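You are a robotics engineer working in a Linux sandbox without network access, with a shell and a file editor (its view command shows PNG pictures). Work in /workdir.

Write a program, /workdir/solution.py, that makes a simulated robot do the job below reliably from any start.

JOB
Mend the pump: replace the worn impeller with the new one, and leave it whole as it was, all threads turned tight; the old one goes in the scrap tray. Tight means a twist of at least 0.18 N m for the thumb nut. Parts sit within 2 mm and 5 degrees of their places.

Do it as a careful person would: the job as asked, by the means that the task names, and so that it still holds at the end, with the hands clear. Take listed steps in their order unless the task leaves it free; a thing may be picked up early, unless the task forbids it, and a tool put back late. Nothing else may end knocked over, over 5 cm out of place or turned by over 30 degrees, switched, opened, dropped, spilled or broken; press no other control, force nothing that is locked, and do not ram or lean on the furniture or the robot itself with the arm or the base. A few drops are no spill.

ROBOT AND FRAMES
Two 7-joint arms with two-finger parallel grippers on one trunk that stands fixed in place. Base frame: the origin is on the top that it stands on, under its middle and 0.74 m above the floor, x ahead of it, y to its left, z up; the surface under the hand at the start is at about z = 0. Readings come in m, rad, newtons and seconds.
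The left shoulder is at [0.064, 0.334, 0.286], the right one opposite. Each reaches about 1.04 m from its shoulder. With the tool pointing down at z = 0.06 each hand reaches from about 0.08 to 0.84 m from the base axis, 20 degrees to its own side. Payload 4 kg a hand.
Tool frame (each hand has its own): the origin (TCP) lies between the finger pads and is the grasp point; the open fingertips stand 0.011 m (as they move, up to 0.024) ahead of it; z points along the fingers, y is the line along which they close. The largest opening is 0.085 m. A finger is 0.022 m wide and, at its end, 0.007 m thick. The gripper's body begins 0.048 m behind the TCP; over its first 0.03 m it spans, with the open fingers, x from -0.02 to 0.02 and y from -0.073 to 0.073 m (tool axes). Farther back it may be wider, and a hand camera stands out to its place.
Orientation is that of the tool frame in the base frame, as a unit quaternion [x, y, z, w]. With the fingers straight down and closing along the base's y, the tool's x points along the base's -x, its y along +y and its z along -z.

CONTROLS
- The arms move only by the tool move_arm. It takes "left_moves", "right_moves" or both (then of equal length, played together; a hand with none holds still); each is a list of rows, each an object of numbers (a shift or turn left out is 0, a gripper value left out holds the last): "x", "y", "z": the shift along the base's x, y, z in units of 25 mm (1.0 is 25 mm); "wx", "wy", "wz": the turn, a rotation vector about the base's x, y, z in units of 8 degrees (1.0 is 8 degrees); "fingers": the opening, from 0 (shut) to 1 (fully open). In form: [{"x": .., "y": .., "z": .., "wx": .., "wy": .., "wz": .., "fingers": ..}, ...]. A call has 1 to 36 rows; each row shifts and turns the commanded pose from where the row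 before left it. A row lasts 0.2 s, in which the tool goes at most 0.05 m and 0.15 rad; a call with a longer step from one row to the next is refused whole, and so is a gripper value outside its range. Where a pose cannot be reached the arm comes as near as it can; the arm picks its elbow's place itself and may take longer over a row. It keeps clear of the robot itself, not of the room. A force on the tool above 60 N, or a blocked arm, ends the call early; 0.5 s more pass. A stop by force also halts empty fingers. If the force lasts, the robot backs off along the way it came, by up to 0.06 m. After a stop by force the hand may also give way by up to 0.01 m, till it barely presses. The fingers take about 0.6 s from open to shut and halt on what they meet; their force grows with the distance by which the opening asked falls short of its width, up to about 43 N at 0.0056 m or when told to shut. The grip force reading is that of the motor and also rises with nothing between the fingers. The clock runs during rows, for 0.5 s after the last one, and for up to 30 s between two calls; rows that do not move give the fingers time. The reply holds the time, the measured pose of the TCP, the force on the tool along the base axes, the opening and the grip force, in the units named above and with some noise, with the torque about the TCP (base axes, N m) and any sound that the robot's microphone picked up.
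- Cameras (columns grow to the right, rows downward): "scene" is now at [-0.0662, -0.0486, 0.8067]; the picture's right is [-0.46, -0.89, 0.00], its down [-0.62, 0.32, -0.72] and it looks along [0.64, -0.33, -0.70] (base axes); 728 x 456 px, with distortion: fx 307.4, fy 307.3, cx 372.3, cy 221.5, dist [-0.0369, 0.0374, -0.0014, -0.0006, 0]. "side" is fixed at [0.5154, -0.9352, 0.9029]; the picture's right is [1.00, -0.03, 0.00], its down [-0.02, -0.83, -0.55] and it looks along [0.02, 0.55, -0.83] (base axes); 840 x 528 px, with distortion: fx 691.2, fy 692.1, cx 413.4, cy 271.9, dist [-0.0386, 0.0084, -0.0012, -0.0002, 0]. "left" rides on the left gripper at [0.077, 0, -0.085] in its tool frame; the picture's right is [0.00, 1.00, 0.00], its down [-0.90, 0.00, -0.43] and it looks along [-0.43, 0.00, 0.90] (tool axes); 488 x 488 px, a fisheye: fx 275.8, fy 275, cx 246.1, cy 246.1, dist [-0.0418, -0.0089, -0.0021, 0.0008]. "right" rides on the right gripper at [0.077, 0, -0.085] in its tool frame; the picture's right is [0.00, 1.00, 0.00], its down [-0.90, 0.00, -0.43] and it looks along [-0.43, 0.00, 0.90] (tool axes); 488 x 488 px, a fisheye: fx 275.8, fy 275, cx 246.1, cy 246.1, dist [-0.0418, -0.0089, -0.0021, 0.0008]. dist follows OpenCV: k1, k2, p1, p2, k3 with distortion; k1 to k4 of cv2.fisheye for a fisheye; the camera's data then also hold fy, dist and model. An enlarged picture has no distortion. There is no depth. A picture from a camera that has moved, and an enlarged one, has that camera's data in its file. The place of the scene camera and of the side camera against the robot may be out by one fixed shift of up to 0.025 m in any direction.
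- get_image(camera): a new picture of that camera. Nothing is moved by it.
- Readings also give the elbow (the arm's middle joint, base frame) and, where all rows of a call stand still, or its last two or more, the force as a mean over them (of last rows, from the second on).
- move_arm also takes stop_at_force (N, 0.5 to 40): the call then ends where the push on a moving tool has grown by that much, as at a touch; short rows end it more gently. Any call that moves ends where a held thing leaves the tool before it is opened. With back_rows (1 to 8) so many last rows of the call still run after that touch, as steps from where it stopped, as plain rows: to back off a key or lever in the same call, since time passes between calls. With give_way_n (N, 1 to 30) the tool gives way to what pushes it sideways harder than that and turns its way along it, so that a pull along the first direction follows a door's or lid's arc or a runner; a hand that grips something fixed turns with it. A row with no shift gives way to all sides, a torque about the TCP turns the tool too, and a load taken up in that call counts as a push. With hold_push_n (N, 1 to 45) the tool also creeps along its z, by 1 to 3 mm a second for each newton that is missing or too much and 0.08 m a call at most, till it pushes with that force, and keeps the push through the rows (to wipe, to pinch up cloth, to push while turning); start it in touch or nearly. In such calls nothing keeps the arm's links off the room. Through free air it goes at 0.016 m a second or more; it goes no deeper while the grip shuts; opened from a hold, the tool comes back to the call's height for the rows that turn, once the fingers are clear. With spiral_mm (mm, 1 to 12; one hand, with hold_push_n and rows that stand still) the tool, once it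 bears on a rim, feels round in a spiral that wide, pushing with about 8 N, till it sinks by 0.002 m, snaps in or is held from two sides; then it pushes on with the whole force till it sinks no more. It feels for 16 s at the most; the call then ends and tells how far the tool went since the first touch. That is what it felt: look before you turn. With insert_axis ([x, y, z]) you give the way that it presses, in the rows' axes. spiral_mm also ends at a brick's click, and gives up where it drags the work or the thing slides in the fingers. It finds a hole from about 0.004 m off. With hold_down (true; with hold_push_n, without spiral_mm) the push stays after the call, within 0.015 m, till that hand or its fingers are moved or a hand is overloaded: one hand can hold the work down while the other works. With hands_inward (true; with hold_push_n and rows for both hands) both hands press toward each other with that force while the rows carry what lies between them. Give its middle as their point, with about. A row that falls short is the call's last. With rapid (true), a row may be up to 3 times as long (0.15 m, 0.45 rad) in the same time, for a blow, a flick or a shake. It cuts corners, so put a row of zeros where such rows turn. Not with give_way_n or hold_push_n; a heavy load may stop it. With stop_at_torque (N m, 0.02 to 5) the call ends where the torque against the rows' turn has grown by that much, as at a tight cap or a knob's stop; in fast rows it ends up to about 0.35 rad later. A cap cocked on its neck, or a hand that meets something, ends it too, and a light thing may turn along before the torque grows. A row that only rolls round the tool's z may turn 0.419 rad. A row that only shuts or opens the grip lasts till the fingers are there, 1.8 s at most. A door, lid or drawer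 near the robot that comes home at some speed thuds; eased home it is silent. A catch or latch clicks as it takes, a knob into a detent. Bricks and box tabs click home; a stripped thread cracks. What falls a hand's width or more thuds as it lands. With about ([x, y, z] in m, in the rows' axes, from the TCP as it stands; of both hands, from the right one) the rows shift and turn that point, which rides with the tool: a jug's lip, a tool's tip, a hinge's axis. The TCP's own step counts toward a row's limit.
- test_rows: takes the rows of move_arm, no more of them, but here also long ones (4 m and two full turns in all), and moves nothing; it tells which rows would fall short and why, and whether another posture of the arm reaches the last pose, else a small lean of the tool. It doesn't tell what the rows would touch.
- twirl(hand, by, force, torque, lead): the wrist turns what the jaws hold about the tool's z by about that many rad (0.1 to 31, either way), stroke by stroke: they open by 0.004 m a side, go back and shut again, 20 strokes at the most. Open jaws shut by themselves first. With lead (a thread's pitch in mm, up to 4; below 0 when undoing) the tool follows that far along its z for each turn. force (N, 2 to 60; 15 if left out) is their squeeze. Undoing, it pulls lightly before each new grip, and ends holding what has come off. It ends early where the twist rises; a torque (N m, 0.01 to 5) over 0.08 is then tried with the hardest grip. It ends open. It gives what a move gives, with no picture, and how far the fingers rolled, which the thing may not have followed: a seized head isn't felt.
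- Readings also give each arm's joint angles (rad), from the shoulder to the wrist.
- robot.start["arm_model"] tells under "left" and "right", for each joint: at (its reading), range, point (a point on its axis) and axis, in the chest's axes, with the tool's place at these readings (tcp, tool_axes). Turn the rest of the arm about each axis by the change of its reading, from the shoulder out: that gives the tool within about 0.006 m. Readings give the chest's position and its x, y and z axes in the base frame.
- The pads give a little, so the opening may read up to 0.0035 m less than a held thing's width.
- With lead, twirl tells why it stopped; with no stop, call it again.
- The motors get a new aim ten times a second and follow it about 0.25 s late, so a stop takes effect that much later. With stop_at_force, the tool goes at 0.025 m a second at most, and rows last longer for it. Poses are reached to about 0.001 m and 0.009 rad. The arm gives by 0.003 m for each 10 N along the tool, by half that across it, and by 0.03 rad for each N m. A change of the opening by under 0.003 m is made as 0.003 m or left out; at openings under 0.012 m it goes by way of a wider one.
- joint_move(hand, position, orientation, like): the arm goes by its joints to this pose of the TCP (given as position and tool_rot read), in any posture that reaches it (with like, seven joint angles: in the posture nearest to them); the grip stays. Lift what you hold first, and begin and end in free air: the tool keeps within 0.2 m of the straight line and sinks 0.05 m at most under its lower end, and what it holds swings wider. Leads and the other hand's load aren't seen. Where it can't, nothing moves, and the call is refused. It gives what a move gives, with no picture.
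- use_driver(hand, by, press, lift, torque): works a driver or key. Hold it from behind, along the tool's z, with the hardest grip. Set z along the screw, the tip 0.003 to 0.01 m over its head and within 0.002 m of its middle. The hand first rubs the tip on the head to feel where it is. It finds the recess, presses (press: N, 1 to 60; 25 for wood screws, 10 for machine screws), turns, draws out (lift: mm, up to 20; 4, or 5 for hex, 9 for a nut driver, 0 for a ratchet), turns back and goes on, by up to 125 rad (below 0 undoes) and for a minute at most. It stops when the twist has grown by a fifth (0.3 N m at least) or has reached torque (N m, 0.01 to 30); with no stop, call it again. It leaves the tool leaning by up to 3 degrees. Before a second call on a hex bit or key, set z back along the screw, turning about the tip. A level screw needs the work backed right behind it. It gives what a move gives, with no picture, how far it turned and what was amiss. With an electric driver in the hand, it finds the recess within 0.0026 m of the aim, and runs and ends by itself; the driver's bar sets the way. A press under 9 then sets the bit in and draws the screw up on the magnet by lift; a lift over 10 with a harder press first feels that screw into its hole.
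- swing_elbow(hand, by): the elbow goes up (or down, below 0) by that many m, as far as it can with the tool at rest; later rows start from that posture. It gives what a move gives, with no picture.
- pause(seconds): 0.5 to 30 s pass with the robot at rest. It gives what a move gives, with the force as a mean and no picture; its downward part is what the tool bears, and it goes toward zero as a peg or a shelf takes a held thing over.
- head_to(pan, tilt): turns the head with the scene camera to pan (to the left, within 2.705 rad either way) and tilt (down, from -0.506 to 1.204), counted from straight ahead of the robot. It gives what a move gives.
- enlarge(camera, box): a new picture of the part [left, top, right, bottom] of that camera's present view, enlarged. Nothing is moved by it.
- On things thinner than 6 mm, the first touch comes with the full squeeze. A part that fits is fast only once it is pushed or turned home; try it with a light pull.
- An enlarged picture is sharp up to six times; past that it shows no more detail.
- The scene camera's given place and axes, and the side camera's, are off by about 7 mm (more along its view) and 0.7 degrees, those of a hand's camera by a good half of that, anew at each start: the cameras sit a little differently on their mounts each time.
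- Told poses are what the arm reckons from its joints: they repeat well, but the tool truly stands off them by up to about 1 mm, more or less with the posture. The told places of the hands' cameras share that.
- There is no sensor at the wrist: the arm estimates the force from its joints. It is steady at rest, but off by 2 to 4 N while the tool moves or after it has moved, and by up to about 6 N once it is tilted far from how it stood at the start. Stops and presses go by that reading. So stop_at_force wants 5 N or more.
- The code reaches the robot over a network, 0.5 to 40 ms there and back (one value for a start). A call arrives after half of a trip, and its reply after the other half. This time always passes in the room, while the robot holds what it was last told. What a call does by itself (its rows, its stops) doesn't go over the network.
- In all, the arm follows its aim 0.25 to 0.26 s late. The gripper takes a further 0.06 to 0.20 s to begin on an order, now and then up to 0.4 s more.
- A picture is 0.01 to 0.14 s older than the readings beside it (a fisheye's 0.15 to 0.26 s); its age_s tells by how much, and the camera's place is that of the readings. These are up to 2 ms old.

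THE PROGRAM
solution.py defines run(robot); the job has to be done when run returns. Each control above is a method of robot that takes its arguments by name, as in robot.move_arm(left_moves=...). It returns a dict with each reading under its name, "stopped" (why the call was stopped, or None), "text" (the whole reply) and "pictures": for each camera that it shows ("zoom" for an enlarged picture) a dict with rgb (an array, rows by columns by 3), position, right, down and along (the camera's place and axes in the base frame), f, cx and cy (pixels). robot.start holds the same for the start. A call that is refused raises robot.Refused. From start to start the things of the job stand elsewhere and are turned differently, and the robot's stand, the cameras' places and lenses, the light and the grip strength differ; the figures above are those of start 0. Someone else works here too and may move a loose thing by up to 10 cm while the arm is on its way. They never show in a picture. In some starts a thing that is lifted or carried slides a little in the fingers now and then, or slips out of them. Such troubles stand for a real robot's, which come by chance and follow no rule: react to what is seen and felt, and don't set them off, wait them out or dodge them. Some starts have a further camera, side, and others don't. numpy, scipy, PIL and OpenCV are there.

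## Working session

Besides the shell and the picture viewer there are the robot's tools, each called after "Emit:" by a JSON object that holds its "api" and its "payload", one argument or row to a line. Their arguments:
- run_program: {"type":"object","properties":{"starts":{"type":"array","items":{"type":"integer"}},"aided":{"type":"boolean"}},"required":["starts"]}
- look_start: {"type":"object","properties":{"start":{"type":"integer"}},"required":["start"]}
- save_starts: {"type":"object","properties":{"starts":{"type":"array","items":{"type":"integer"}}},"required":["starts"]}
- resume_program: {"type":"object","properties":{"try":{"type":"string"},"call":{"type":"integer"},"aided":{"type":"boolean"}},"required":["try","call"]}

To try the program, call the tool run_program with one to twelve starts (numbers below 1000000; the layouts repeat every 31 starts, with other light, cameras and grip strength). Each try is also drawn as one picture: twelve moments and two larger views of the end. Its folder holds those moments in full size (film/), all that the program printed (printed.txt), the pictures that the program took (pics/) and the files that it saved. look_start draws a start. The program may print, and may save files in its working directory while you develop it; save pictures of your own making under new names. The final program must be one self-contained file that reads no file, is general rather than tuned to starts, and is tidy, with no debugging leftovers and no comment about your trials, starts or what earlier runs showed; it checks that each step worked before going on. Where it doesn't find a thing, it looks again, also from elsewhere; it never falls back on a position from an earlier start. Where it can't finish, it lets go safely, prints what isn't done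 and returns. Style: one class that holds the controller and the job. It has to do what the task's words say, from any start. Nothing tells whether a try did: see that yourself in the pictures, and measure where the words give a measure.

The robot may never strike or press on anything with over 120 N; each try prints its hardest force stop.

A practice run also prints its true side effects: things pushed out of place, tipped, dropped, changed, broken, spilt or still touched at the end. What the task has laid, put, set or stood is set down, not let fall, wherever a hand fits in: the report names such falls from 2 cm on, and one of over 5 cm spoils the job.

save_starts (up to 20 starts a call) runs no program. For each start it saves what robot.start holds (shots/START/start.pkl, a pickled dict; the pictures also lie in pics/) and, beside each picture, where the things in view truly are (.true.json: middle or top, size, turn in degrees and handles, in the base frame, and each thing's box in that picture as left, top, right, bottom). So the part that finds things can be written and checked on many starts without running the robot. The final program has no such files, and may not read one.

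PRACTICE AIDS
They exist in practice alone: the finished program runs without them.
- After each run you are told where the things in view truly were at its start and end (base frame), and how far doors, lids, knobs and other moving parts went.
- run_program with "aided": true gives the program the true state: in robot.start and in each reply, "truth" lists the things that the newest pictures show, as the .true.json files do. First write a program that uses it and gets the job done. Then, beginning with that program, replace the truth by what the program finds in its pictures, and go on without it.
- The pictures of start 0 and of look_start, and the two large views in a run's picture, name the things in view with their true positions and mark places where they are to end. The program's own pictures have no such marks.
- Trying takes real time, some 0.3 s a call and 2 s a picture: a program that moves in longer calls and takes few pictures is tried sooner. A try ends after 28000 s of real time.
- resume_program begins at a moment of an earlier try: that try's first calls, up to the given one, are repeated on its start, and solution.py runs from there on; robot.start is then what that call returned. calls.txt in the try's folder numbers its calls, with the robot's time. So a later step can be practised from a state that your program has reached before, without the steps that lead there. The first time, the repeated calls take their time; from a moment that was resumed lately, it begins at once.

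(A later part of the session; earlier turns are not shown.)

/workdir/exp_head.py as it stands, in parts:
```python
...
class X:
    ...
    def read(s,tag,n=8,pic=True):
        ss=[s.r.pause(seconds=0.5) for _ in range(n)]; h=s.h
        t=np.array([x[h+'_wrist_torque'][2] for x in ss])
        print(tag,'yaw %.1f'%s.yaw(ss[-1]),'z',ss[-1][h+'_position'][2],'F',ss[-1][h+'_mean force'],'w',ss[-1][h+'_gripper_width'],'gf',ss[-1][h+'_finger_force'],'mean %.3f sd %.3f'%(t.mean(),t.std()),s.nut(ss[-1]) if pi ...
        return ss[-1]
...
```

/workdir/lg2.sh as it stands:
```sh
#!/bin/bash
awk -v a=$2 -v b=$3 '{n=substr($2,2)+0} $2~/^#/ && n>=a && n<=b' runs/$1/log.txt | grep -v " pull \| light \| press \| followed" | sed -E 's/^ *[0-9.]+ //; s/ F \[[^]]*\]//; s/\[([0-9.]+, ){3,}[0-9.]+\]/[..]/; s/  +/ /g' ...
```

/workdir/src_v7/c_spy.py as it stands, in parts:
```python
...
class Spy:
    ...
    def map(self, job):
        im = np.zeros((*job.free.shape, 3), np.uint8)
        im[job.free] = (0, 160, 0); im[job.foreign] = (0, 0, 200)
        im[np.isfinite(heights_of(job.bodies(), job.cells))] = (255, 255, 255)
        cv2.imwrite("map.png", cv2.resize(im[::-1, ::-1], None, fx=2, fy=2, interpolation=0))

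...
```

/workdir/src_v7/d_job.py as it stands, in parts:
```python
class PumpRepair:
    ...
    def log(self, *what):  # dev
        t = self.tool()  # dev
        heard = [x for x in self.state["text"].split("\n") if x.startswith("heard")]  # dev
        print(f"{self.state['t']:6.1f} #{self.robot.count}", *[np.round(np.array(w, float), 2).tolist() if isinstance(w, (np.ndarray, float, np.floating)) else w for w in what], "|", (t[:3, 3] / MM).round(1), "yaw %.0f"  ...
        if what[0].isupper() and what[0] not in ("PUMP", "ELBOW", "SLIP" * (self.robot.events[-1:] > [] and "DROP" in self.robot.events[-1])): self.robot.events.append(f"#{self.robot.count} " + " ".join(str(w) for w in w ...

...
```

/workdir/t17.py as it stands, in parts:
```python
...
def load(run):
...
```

```bash
cd /workdir && ./lg2.sh 053_start29 388 484 165 | head -60; echo; ./lg2.sh 053_start4 345 490 165 | head -50
```

```text
#388 grip housing | [ 382.2 -329. 59.5] yaw 15 w 28.1 j7 -2.494 el [ 0.26 -0.28 0.65] 
#392 DROP housing | [ 382.2 -328.6 210.8] yaw 15 w 28.1 j7 -2.777 el [ 0.12 -0.31 0.7 ] 
#392 . | [ 480.3 -464.2 210.5] yaw 35 w 0.0 j7 -2.009 el [ 0.24 -0.33 0.67] the held thing left the tool
#392 SLIP housing [[-72.5 12.6 150.6] tilt 0.2 yaw -9.5] | [ 480.3 -464.2 210.5] yaw 35 w 0.0 j7 -2.009 el [ 0.24 -0.33 0.67] the held thing left the tool
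#396 sight housing [[-66.5 13.9 15.9] tilt 0.0 yaw -7.6] 0.01 [0.01, 0.01] | [ 479.8 -464.2 240.7] yaw 35 w 38.9 j7 -2.028 el [ 0.22 -0.33 0.67] 
#396 FIND housing | [ 479.8 -464.2 240.7] yaw 35 w 38.9 j7 -2.028 el [ 0.22 -0.33 0.67] 
#400 find housing 0.51 [[-343.8 37. 60.9] tilt 145.0 yaw 165.0] | [ 479.9 -463.8 270.4] yaw 45 w 85.1 j7 -1.881 el [ 0.21 -0.33 0.68] 
#402 sight housing [[-345.3 37. 60.8] tilt 151.3 yaw 153.5] 0.25 [0.25, 0.0, 0.32] | [ 479.9 -463.8 270.4] yaw 45 w 85.1 j7 -1.881 el [ 0.21 -0.33 0.68] 
#402 find housing 0.46 [[-167.2 122.1 29.1] tilt 90.0 yaw -175.0] | [ 479.9 -463.8 270.4] yaw 45 w 85.1 j7 -1.881 el [ 0.21 -0.33 0.68] 
#404 sight housing [[-137. 100.2 52.2] tilt 60.6 yaw -9.9] 0.49 [..] | [ 479.9 -463.8 270.4] yaw 45 w 85.1 j7 -1.881 el [ 0.21 -0.33 0.68] 
#404 find housing 0.45 [[-163.8 164. 42.2] tilt 90.0 yaw 125.0] | [ 479.9 -463.8 270.4] yaw 45 w 85.1 j7 -1.881 el [ 0.21 -0.33 0.68] 
#406 sight housing [[-141.5 91.7 64.6] tilt 62.2 yaw 42.7] 0.53 [..] | [ 479.9 -463.8 270.4] yaw 45 w 85.1 j7 -1.881 el [ 0.21 -0.33 0.68] 
#413 find housing 0.53 [[-360.2 42.9 42.2] tilt 90.0 yaw -15.0] | [ 479.8 -464. 270.5] yaw 108 w 85.1 j7 -1.114 el [ 0.18 -0.43 0.68] 
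#415 sight housing [[-310.7 20.1 63.7] tilt 89.8 yaw -21.9] 0.36 [..] | [ 479.8 -464. 270.5] yaw 108 w 85.1 j7 -1.114 el [ 0.18 -0.43 0.68] 
#415 find housing 0.48 [[-174.8 167.6 42.2] tilt 90.0 yaw 125.0] | [ 479.8 -464. 270.5] yaw 108 w 85.1 j7 -1.114 el [ 0.18 -0.43 0.68] 
#417 sight housing [[-151.1 160.6 60.8] tilt 155.2 yaw -85.4] 0.26 [..] | [ 479.8 -464. 270.5] yaw 108 w 85.1 j7 -1.114 el [ 0.18 -0.43 0.68] 
#417 find housing 0.48 [[-324.2 22.2 42.2] tilt 90.0 yaw 65.0] | [ 479.8 -464. 270.5] yaw 108 w 85.1 j7 -1.114 el [ 0.18 -0.43 0.68] 
#419 sight housing [[-327.4 41.6 63.9] tilt 173.0 yaw -6.2] 0.29 [..] | [ 479.8 -464. 270.5] yaw 108 w 85.1 j7 -1.114 el [ 0.18 -0.43 0.68] 
#426 find housing 0.5 [[-173. 168.4 42.2] tilt 90.0 yaw 125.0] | [ 486.6 -559.7 270.2] yaw 171 w 85.1 j7 -0.11 el [ 0.18 -0.55 0.62] 
#428 sight housing [[-181.7 160.1 42.2] tilt 90.7 yaw 168.3] 0.28 [..] | [ 486.6 -559.7 270.3] yaw 171 w 85.1 j7 -0.11 el [ 0.18 -0.55 0.62] 
#428 find housing 0.46 [[-156.4 123. 42.2] tilt 90.0 yaw 65.0] | [ 486.6 -559.7 270.3] yaw 171 w 85.1 j7 -0.11 el [ 0.18 -0.55 0.62] 
#430 sight housing [[-157.9 122.3 42.2] tilt 88.0 yaw 70.8] 0.33 [..] | [ 486.6 -559.7 270.3] yaw 171 w 85.1 j7 -0.11 el [ 0.18 -0.55 0.62] 
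#430 find housing 0.45 [[-214.9 163.2 42.2] tilt 90.0 yaw -35.0] | [ 486.6 -559.7 270.3] yaw 171 w 85.1 j7 -0.11 el [ 0.18 -0.55 0.62] 
#432 sight housing [[-158.1 126.4 42.2] tilt 97.2 yaw 80.3] 0.28 [..] | [ 486.6 -559.7 270.3] yaw 171 w 85.1 j7 -0.11 el [ 0.18 -0.55 0.62] 
#436 ELBOW | [ 366.9 -397.2 270.4] yaw -126 w 85.1 j7 0.967 el [ 0.11 -0.41 0.7 ] 
#440 find housing 0.47 [[-170.8 145.5 60.9] tilt 145.0 yaw -155.0] | [ 366.9 -397.2 270.4] yaw -126 w 85.1 j7 0.965 el [ 0.11 -0.41 0.7 ] 
#442 sight housing [[-193.1 154.7 60.9] tilt 145.7 yaw 107.5] 0.26 [..] | [ 366.9 -397.2 270.4] yaw -126 w 85.1 j7 0.965 el [ 0.11 -0.41 0.7 ] 
#442 find housing 0.46 [[ 136.1 -204.8 50.8] tilt 128.0 yaw -55.0] | [ 366.9 -397.2 270.4] yaw -126 w 85.1 j7 0.965 el [ 0.11 -0.41 0.7 ] 
#444 sight housing [[ 144.3 -204.6 50.8] tilt 126.3 yaw -49.5] 0.5 [..] | [ 366.9 -397.2 270.4] yaw -126 w 85.1 j7 0.965 el [ 0.11 -0.41 0.7 ] 
#444 find housing 0.44 [[-217.4 159.2 42.2] tilt 90.0 yaw -35.0] | [ 366.9 -397.2 270.4] yaw -126 w 85.1 j7 0.965 el [ 0.11 -0.41 0.7 ] 
#446 sight housing [[-218.3 153.9 42.2] tilt 89.9 yaw -26.3] 0.46 [..] | [ 366.9 -397.2 270.4] yaw -126 w 85.1 j7 0.965 el [ 0.11 -0.41 0.7 ] 
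#453 find housing 0.61 [[-159.7 156.3 42.2] tilt 90.0 yaw 125.0] | [ 593.7 -665.4 269.9] yaw 46 w 85.1 j7 -1.489 el [ 0.39 -0.44 0.53] 
#455 sight housing [[-132.9 106.6 63.8] tilt 65.5 yaw 71.4] 0.44 [..] | [ 593.7 -665.4 269.9] yaw 46 w 85.1 j7 -1.489 el [ 0.39 -0.44 0.53] 
#455 find housing 0.55 [[-146.8 107.3 42.2] tilt 90.0 yaw 65.0] | [ 593.7 -665.4 269.9] yaw 46 w 85.1 j7 -1.489 el [ 0.39 -0.44 0.53] 
#457 sight housing [[-211.4 149.9 42.1] tilt 90.8 yaw -12.5] 0.34 [..] | [ 593.7 -665.4 269.9] yaw 46 w 85.1 j7 -1.489 el [ 0.39 -0.44 0.53] 
#457 find housing 0.5 [[-113.5 131.1 60.9] tilt 145.0 yaw -75.0] | [ 593.7 -665.4 269.9] yaw 46 w 85.1 j7 -1.489 el [ 0.39 -0.44 0.53] 
#459 sight housing [[-164.9 158.5 42.2] tilt 87.4 yaw 125.1] 0.29 [..] | [ 593.7 -665.4 269.9] yaw 46 w 85.1 j7 -1.489 el [ 0.39 -0.44 0.53] 
#466 find housing 0.56 [[-169.3 164.8 42.2] tilt 90.0 yaw 125.0] | [ 487.7 -559.1 270.2] yaw 108 w 85.1 j7 -0.693 el [ 0.23 -0.4 0.66] 
#468 sight housing [[-156.5 114.4 42.2] tilt 86.6 yaw 63.1] 0.27 [..] | [ 487.7 -559.1 270.2] yaw 108 w 85.1 j7 -0.693 el [ 0.23 -0.4 0.66] 
#468 find housing 0.5 [[-151.7 111. 42.2] tilt 90.0 yaw 65.0] | [ 487.7 -559.1 270.2] yaw 108 w 85.1 j7 -0.693 el [ 0.23 -0.4 0.66] 
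#470 sight housing [[-156.8 114.4 42.2] tilt 86.7 yaw 62.1] 0.29 [..] | [ 487.7 -559.1 270.2] yaw 108 w 85.1 j7 -0.693 el [ 0.23 -0.4 0.66] 
#470 find housing 0.49 [[-343. 34. 42.2] tilt 90.0 yaw -115.0] | [ 487.7 -559.1 270.2] yaw 108 w 85.1 j7 -0.693 el [ 0.23 -0.4 0.66] 
#472 sight housing [[-361.9 50.2 0.2] tilt 0.3 yaw 99.9] 0.92 [..] | [ 487.7 -559.1 270.2] yaw 108 w 85.1 j7 -0.693 el [ 0.23 -0.4 0.66] 
#472 grasp housing 0 0.0 | [ 487.7 -559.1 270.2] yaw 108 w 85.1 j7 -0.693 el [ 0.23 -0.4 0.66] 
#479 sight housing [[-364.3 50.9 -0.1] tilt 0.1 yaw 99.7] 0.82 [0.82] | [ 302.9 -232.5 214.1] yaw 45 w 85.1 j7 -2.258 el [ 0.08 -0.18 0.68] 
#479 DRAG housing [11.31, -11.31, 0.0] 0.0 [301.72, -230.52, 63.92] | [ 302.9 -232.5 214.1] yaw 45 w 85.1 j7 -2.258 el [ 0.08 -0.18 0.68] 
#479 HITCH the housing lies where the fingers cannot get at it | [ 302.9 -232.5 214.1] yaw 45 w 85.1 j7 -2.258 el [ 0.08 -0.18 0.68] 
#480 grasp housing 0 0.0 | [ 302.9 -232.9 244. ] yaw 45 w 85.1 j7 -2.325 el [ 0.06 -0.2 0.69] 
#484 sight housing [[-364.3 51.1 -0.4] tilt 0.1 yaw 99.7] 0.83 [0.83] | [ 301.7 -230.6 214. ] yaw 45 w 85.1 j7 -2.267 el [ 0.08 -0.19 0.68] 
#484 DRAG housing [11.31, -11.31, 0.0] 0.0 [301.91, -230.48, 63.67] | [ 301.7 -230.6 214. ] yaw 45 w 85.1 j7 -2.267 el [ 0.08 -0.19 0.68] 
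#484 HITCH the housing lies where the fingers cannot get at it | [ 301.7 -230.6 214. ] yaw 45 w 85.1 j7 -2.267 el [ 0.08 -0.19 0.68] 

#346 grip housing | [ 357.1 -365.7 59.5] yaw 15 w 28.2 j7 -1.777 el [ 0.27 -0.21 0.63] 
#350 DROP housing | [ 356.9 -365.6 211.2] yaw 15 w 28.2 j7 -2.262 el [ 0.15 -0.21 0.68] 
#350 . | [ 523.1 -468.6 211.1] yaw 40 w 0.0 j7 -1.682 el [ 0.31 -0.26 0.62] the held thing left the tool
#350 SLIP housing [[-39.3 -10.2 151.2] tilt 0.8 yaw -5.1] | [ 523.1 -468.6 211.1] yaw 40 w 0.0 j7 -1.682 el [ 0.31 -0.26 0.62] the held thing left the tool
#354 sight housing [[-38.5 -10.3 72.2] tilt 0.1 yaw 4.9] 0.0 [0.0, 0.01] | [ 523.5 -468.1 240.8] yaw 40 w 38.7 j7 -1.71 el [ 0.3 -0.26 0.63] 
#354 FIND housing | [ 523.5 -468.1 240.8] yaw 40 w 38.7 j7 -1.71 el [ 0.3 -0.26 0.63] 
#358 find housing 0.47 [[-156.4 211. 60.9] tilt 145.0 yaw -134.8] | [ 522.1 -468.2 269.8] yaw 45 w 85.1 j7 -1.648 el [ 0.28 -0.27 0.64] 
#360 sight housing [[-160.9 200.7 64.1] tilt 177.4 yaw 91.0] 0.31 [..] | [ 522.1 -468.2 269.8] yaw 45 w 85.1 j7 -1.648 el [ 0.28 -0.27 0.64] 
#360 find housing 0.44 [[-198.9 229.2 42.2] tilt 90.0 yaw -34.8] | [ 522.1 -468.2 269.8] yaw 45 w 85.1 j7 -1.648 el [ 0.28 -0.27 0.64] 
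#362 sight housing [[-162.3 198.4 64. ] tilt 179.0 yaw -106.5] 0.3 [..] | [ 522.1 -468.2 269.8] yaw 45 w 85.1 j7 -1.648 el [ 0.28 -0.27 0.64] 
#362 find housing 0.44 [[ 70. -232. 42.2] tilt 90.0 yaw -54.8] | [ 522.1 -468.2 269.8] yaw 45 w 85.1 j7 -1.648 el [ 0.28 -0.27 0.64] 
#364 sight housing [[ 42.3 -178.7 81.2] tilt 60.8 yaw -156.0] 0.53 [..] | [ 522.1 -468.2 269.8] yaw 45 w 85.1 j7 -1.648 el [ 0.28 -0.27 0.64] 
#371 find housing 0.6 [[-182.7 230.8 42.2] tilt 90.0 yaw 125.2] | [ 522.3 -468. 269.6] yaw 108 w 85.1 j7 -0.93 el [ 0.23 -0.38 0.67] 
#373 sight housing [[-217.7 226. 42.2] tilt 94.0 yaw -26.8] 0.29 [..] | [ 522.3 -468. 269.6] yaw 108 w 85.1 j7 -0.93 el [ 0.23 -0.38 0.67] 
#373 find housing 0.54 [[-177.1 185.8 42.2] tilt 90.0 yaw 45.2] | [ 522.3 -468. 269.6] yaw 108 w 85.1 j7 -0.93 el [ 0.23 -0.38 0.67] 
#375 sight housing [[-215.5 226.9 42.2] tilt 89.4 yaw -33.3] 0.3 [..] | [ 522.3 -468. 269.6] yaw 108 w 85.1 j7 -0.93 el [ 0.23 -0.38 0.67] 
#375 find housing 0.49 [[-223.5 223.4 29.1] tilt 90.0 yaw 105.2] | [ 522.3 -468. 269.6] yaw 108 w 85.1 j7 -0.93 el [ 0.23 -0.38 0.67] 
#377 sight housing [[-209.1 199.5 67. ] tilt 103.6 yaw -130.3] 0.63 [..] | [ 522.3 -468. 269.6] yaw 108 w 85.1 j7 -0.93 el [ 0.23 -0.38 0.67] 
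#377 grasp housing 0 0.0 | [ 522.3 -468. 269.6] yaw 108 w 85.1 j7 -0.93 el [ 0.23 -0.38 0.67] 
#384 sight housing [[-213.8 205.4 67.1] tilt 100.5 yaw -154.5] 0.27 [..] | [ 581.7 -206.5 241.1] yaw 45 w 85.1 j7 -2.159 el [ 0.27 -0.15 0.6 ] 
#384 FIND housing | [ 581.7 -206.5 241.1] yaw 45 w 85.1 j7 -2.159 el [ 0.27 -0.15 0.6 ] 
#390 find housing 0.45 [[-184.7 193.5 50.8] tilt 128.0 yaw 65.2] | [ 551. -199.4 269.7] yaw 45 w 85.1 j7 -2.192 el [ 0.24 -0.15 0.62] 
#392 sight housing [[-171.3 225.9 50.8] tilt 133.6 yaw 99.7] 0.24 [..] | [ 551. -199.4 269.7] yaw 45 w 85.1 j7 -2.192 el [ 0.24 -0.15 0.62] 
#392 find housing 0.43 [[-176.2 233.2 29.1] tilt 90.0 yaw -34.8] | [ 551. -199.4 269.7] yaw 45 w 85.1 j7 -2.192 el [ 0.24 -0.15 0.62] 
#394 sight housing [[-215. 232.8 41.5] tilt 104.9 yaw 121.1] 0.25 [..] | [ 551. -199.4 269.7] yaw 45 w 85.1 j7 -2.192 el [ 0.24 -0.15 0.62] 
#394 find housing 0.41 [[-347.7 451.8 42.2] tilt 90.0 yaw 145.2] | [ 551. -199.4 269.7] yaw 45 w 85.1 j7 -2.192 el [ 0.24 -0.15 0.62] 
#396 sight housing [[-336.2 447.2 50.8] tilt 132.3 yaw -139.3] 0.36 [..] | [ 551. -199.4 269.7] yaw 45 w 85.1 j7 -2.192 el [ 0.24 -0.15 0.62] 
#403 find housing 0.47 [[-406.8 453.3 42.2] tilt 90.0 yaw -54.8] | [ 551.6 -199.7 269.5] yaw 107 w 85.1 j7 -1.489 el [ 0.25 -0.27 0.66] 
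#405 sight housing [[-384.6 434.2 42.2] tilt 88.7 yaw -58.9] 0.15 [..] | [ 551.6 -199.7 269.4] yaw 107 w 85.1 j7 -1.489 el [ 0.25 -0.27 0.66] 
#405 find housing 0.45 [[-343.8 451.1 42.2] tilt 90.0 yaw 85.2] | [ 551.6 -199.7 269.4] yaw 107 w 85.1 j7 -1.489 el [ 0.25 -0.27 0.66] 
#407 sight housing [[-322.8 427.8 41.6] tilt 113.5 yaw -20.9] 0.12 [..] | [ 551.5 -199.7 269.4] yaw 107 w 85.1 j7 -1.489 el [ 0.25 -0.27 0.66] 
#407 find housing 0.44 [[-375.9 416.8 42.2] tilt 90.0 yaw -54.8] | [ 551.5 -199.7 269.4] yaw 107 w 85.1 j7 -1.489 el [ 0.25 -0.27 0.66] 
#409 sight housing [[-376.2 433.5 64.7] tilt 85.0 yaw 159.3] 0.2 [..] | [ 551.5 -199.7 269.4] yaw 107 w 85.1 j7 -1.489 el [ 0.25 -0.27 0.66] 
#416 find housing 0.51 [[-170.3 222.8 42.2] tilt 90.0 yaw 125.2] | [ 521.3 -523.7 269.7] yaw 171 w 85.1 j7 -0.124 el [ 0.21 -0.52 0.63] 
#418 sight housing [[-168.7 222.3 42.2] tilt 87.5 yaw 125.6] 0.3 [..] | [ 521.3 -523.7 269.7] yaw 171 w 85.1 j7 -0.124 el [ 0.21 -0.52 0.63] 
#418 find housing 0.48 [[-170.8 182.2 42.2] tilt 90.0 yaw 65.2] | [ 521.3 -523.7 269.7] yaw 171 w 85.1 j7 -0.124 el [ 0.21 -0.52 0.63] 
#420 sight housing [[-222.5 221.8 42.1] tilt 92.0 yaw -19.1] 0.33 [..] | [ 521.3 -523.7 269.7] yaw 171 w 85.1 j7 -0.124 el [ 0.21 -0.52 0.63] 
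#420 find housing 0.47 [[-211.2 221.3 50.8] tilt 128.0 yaw -94.8] | [ 521.3 -523.7 269.7] yaw 171 w 85.1 j7 -0.124 el [ 0.21 -0.52 0.63] 
#422 sight housing [[-193.1 188.5 63.2] tilt 101.6 yaw -131.3] 0.4 [..] | [ 521.3 -523.7 269.7] yaw 171 w 85.1 j7 -0.124 el [ 0.21 -0.52 0.63] 
#429 find housing 0.51 [[-158.9 213.2 50.8] tilt 128.0 yaw -94.8] | [ 402.1 -360.5 269.5] yaw -126 w 85.1 j7 0.407 el [ 0.14 -0.52 0.65] 
#431 sight housing [[-161.3 179.2 42.1] tilt 88.1 yaw -53.5] 0.42 [..] | [ 402.1 -360.5 269.5] yaw -126 w 85.1 j7 0.407 el [ 0.14 -0.52 0.65] 
#431 find housing 0.45 [[-140. 177.3 42.2] tilt 90.0 yaw -34.8] | [ 402.1 -360.5 269.5] yaw -126 w 85.1 j7 0.407 el [ 0.14 -0.52 0.65] 
#433 sight housing [[-167.1 163.6 63.8] tilt 74.5 yaw 27.7] 0.44 [..] | [ 402.1 -360.5 269.5] yaw -126 w 85.1 j7 0.407 el [ 0.14 -0.52 0.65] 
#433 find housing 0.44 [[ -45.7 -225.9 42.2] tilt 90.0 yaw -54.8] | [ 402.1 -360.5 269.5] yaw -126 w 85.1 j7 0.407 el [ 0.14 -0.52 0.65] 
#435 sight housing [[ -81.4 -197.5 61.2] tilt 126.2 yaw -25.8] 0.43 [..] | [ 402.1 -360.5 269.5] yaw -126 w 85.1 j7 0.407 el [ 0.14 -0.52 0.65] 
#442 find housing 0.5 [[144.7 230.2 60.9] tilt 145.0 yaw -134.8] | [ 627.1 -629.7 269.9] yaw 45 w 85.1 j7 -1.726 el [ 0.35 -0.44 0.56] 
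#444 sight housing [[137.9 239.6 64.2] tilt 171.1 yaw -115.5] 0.22 [..] | [ 627.1 -629.6 270. ] yaw 45 w 85.1 j7 -1.726 el [ 0.35 -0.44 0.56] 
#444 find housing 0.47 [[ 95.8 239.4 42.2] tilt 90.0 yaw -74.8] | [ 627.1 -629.6 270. ] yaw 45 w 85.1 j7 -1.726 el [ 0.35 -0.44 0.56] 
#446 sight housing [[128.2 233.6 64. ] tilt 172.9 yaw -50.2] 0.22 [..] | [ 627.1 -629.6 270. ] yaw 45 w 85.1 j7 -1.726 el [ 0.35 -0.44 0.56] 
#446 find housing 0.45 [[ 64.1 212.9 42.2] tilt 90.0 yaw 65.2] | [ 627.1 -629.6 270. ] yaw 45 w 85.1 j7 -1.726 el [ 0.35 -0.44 0.56] 
```

```bash
cd /workdir && python3 - <<'E'
import glob,re
n=0
for f in sorted(glob.glob('runs/0[2345]*/log.txt')):
    run=f.split('/')[1]
    if int(run[:3])<26: continue
    L=open(f).read().split('\n'); n+=1
    for i,l in enumerate(L):
        if ' SLIP ' in l and not any(' DROP ' in x for x in L[max(0,i-3):i]):
            g=[x for x in L[:i] if ' grip ' in x][-1:]
            lean=any('LEANING' in x for x in L[max(0,i-8):i])
            print(run,re.sub(r' +',' ',l)[:75],'| grip at',g[0].split()[:2] if g else '', 'LEAN' if lean else '')
print(n)
E
python3 - <<'E'
import cv2,pickle,numpy as np
im=cv2.imread('/workdir/runs/053_start29/map.png'); i,c,d=pickle.load(open('/workdir/runs/053_start29/state0.pkl','rb'))
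o=d['cells'][0,0]; N=len(d['cells'])
for p in ((.288,-.221),(.064,-.334),(.128,-.269)):
    a,b=(np.array(p)-o[:2])/.004; cv2.circle(im,(int((N-1-b)*2),int((N-1-a)*2)),12,(255,255,0),2)
cv2.imwrite('/workdir/v/m.png',im)
E
```

```text
026_start10  515.7 #372 SLIP first nut [[-153.4 -11.9 156.5] tilt 0.4 yaw 10.8] | [ 441 | grip at ['509.9', '#369'] 
026_start2  516.2 #386 SLIP worn impeller [[ 68.8 -23.3 194.2] tilt 0.4 yaw -0.5] | [5 | grip at ['409.4', '#292'] 
026_start7  559.0 #394 SLIP first nut [[-152. -80.8 157.2] tilt 0.3 yaw -33.9] | [ 395 | grip at ['554.0', '#391'] 
028_start21  495.1 #352 SLIP housing [[-228.7 64.9 140.4] tilt 0.1 yaw -0.0] | [ 407.6  | grip at ['491.9', '#349'] 
030_start0  369.4 #267 SLIP housing [[-39.4 20. 140.2] tilt 0.1 yaw 0.1] | [ 509.8 -41 | grip at ['362.0', '#258'] 
033_start21  573.0 #402 SLIP housing [[-218.3 44.4 175.3] tilt 128.2 yaw -20.8] | [ 414 | grip at ['570.5', '#398'] LEAN
033_start22  435.0 #316 SLIP new impeller [[-58.2 -66.8 150.8] tilt 0.1 yaw 30.0] | [ 4 | grip at ['430.9', '#313'] 
033_start22  513.3 #373 SLIP new impeller [[-161.9 -69.1 66.2] tilt 0.4 yaw 143.0] | [  | grip at ['511.4', '#371'] 
033_start22  568.6 #428 SLIP housing [[-212.2 98.2 137.6] tilt 0.1 yaw -30.3] | [ 441.9 | grip at ['565.9', '#426'] 
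033_start23  381.6 #276 SLIP housing [[-203.5 91.9 113.8] tilt 0.2 yaw -30.1] | [ 443.2 | grip at ['362.4', '#255'] 
033_start24  552.8 #375 SLIP new impeller [[-129.9 65. 126.8] tilt 0.4 yaw 56.9] | [ 54 | grip at ['549.6', '#373'] 
033_start24  680.0 #467 SLIP housing [[-276.9 354. 89.8] tilt 1.5 yaw 50.5] | [646.1 -8 | grip at ['677.6', '#465'] 
034_start11  666.8 #494 SLIP second nut [[-142.6 49.8 98.5] tilt 0.1 yaw 0.0] | [ 455.7 | grip at ['664.5', '#492'] 
034_start2  358.6 #244 SLIP second nut [[ 108.1 -118.5 19.9] tilt 0.3 yaw 15.4] | [684 | grip at ['224.5', '#152'] 
034_start4  469.8 #359 SLIP housing [[-230.3 -55.9 109.1] tilt 2.0 yaw -29.9] | [ 357. | grip at ['467.5', '#357'] 
047_start22 1483.2 #905 SLIP second nut [[-176.6 48.3 21.9] tilt 18.2 yaw 21.5] | [ 438 | grip at ['1470.2', '#893'] LEAN
047_start22 1532.9 #934 SLIP second nut [[-104. 34.9 167.2] tilt 0.2 yaw -12.6] | [ 473 | grip at ['1528.8', '#931'] 
047_start7  697.6 #557 SLIP first nut [[-138.6 -29.6 128.9] tilt 90.4 yaw -43.6] | [ 4 | grip at ['695.0', '#551'] LEAN
049_start7  711.0 #501 SLIP first nut [[-156.4 73.3 96.9] tilt 179.9 yaw -156.2] | [ 4 | grip at ['706.2', '#491'] LEAN
051_start2  739.1 #556 SLIP first nut [[-221.6 -91.6 23.5] tilt 26.9 yaw 53.9] | [430. | grip at ['722.9', '#545'] LEAN
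116
```

View /workdir/v/m.png

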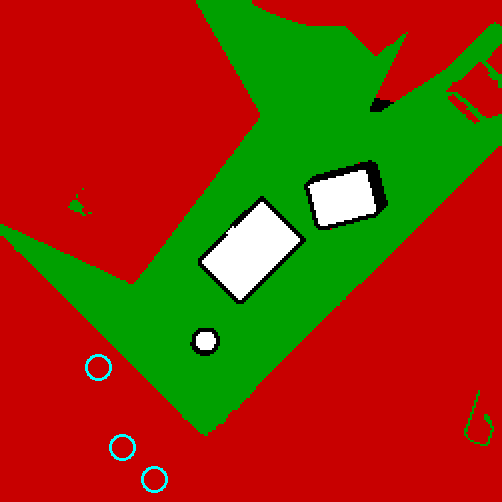

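```bash
cd /workdir && wc -l src/*.py && grep -n "roll_between\|def can_travel\|can_travel" src/d_job.py
```

```text
  487 src/a_geom.py
  208 src/b_parts.py
   97 src/c_spy.py
 1004 src/d_job.py
 1796 total
108:    def roll_between(self, start, target):
123:        by = self.roll_between(self.aim, target)
202:    def can_travel(self, target):
206:            by = self.roll_between(pose, goal)
525:                        and self.can_travel(grasp)):
676:                      key=lambda yaw: abs(self.roll_between(self.aim, pointing_down(self.aim[:3, 3], yaw))))
687:                        if self.can_travel(poses[0]):
```

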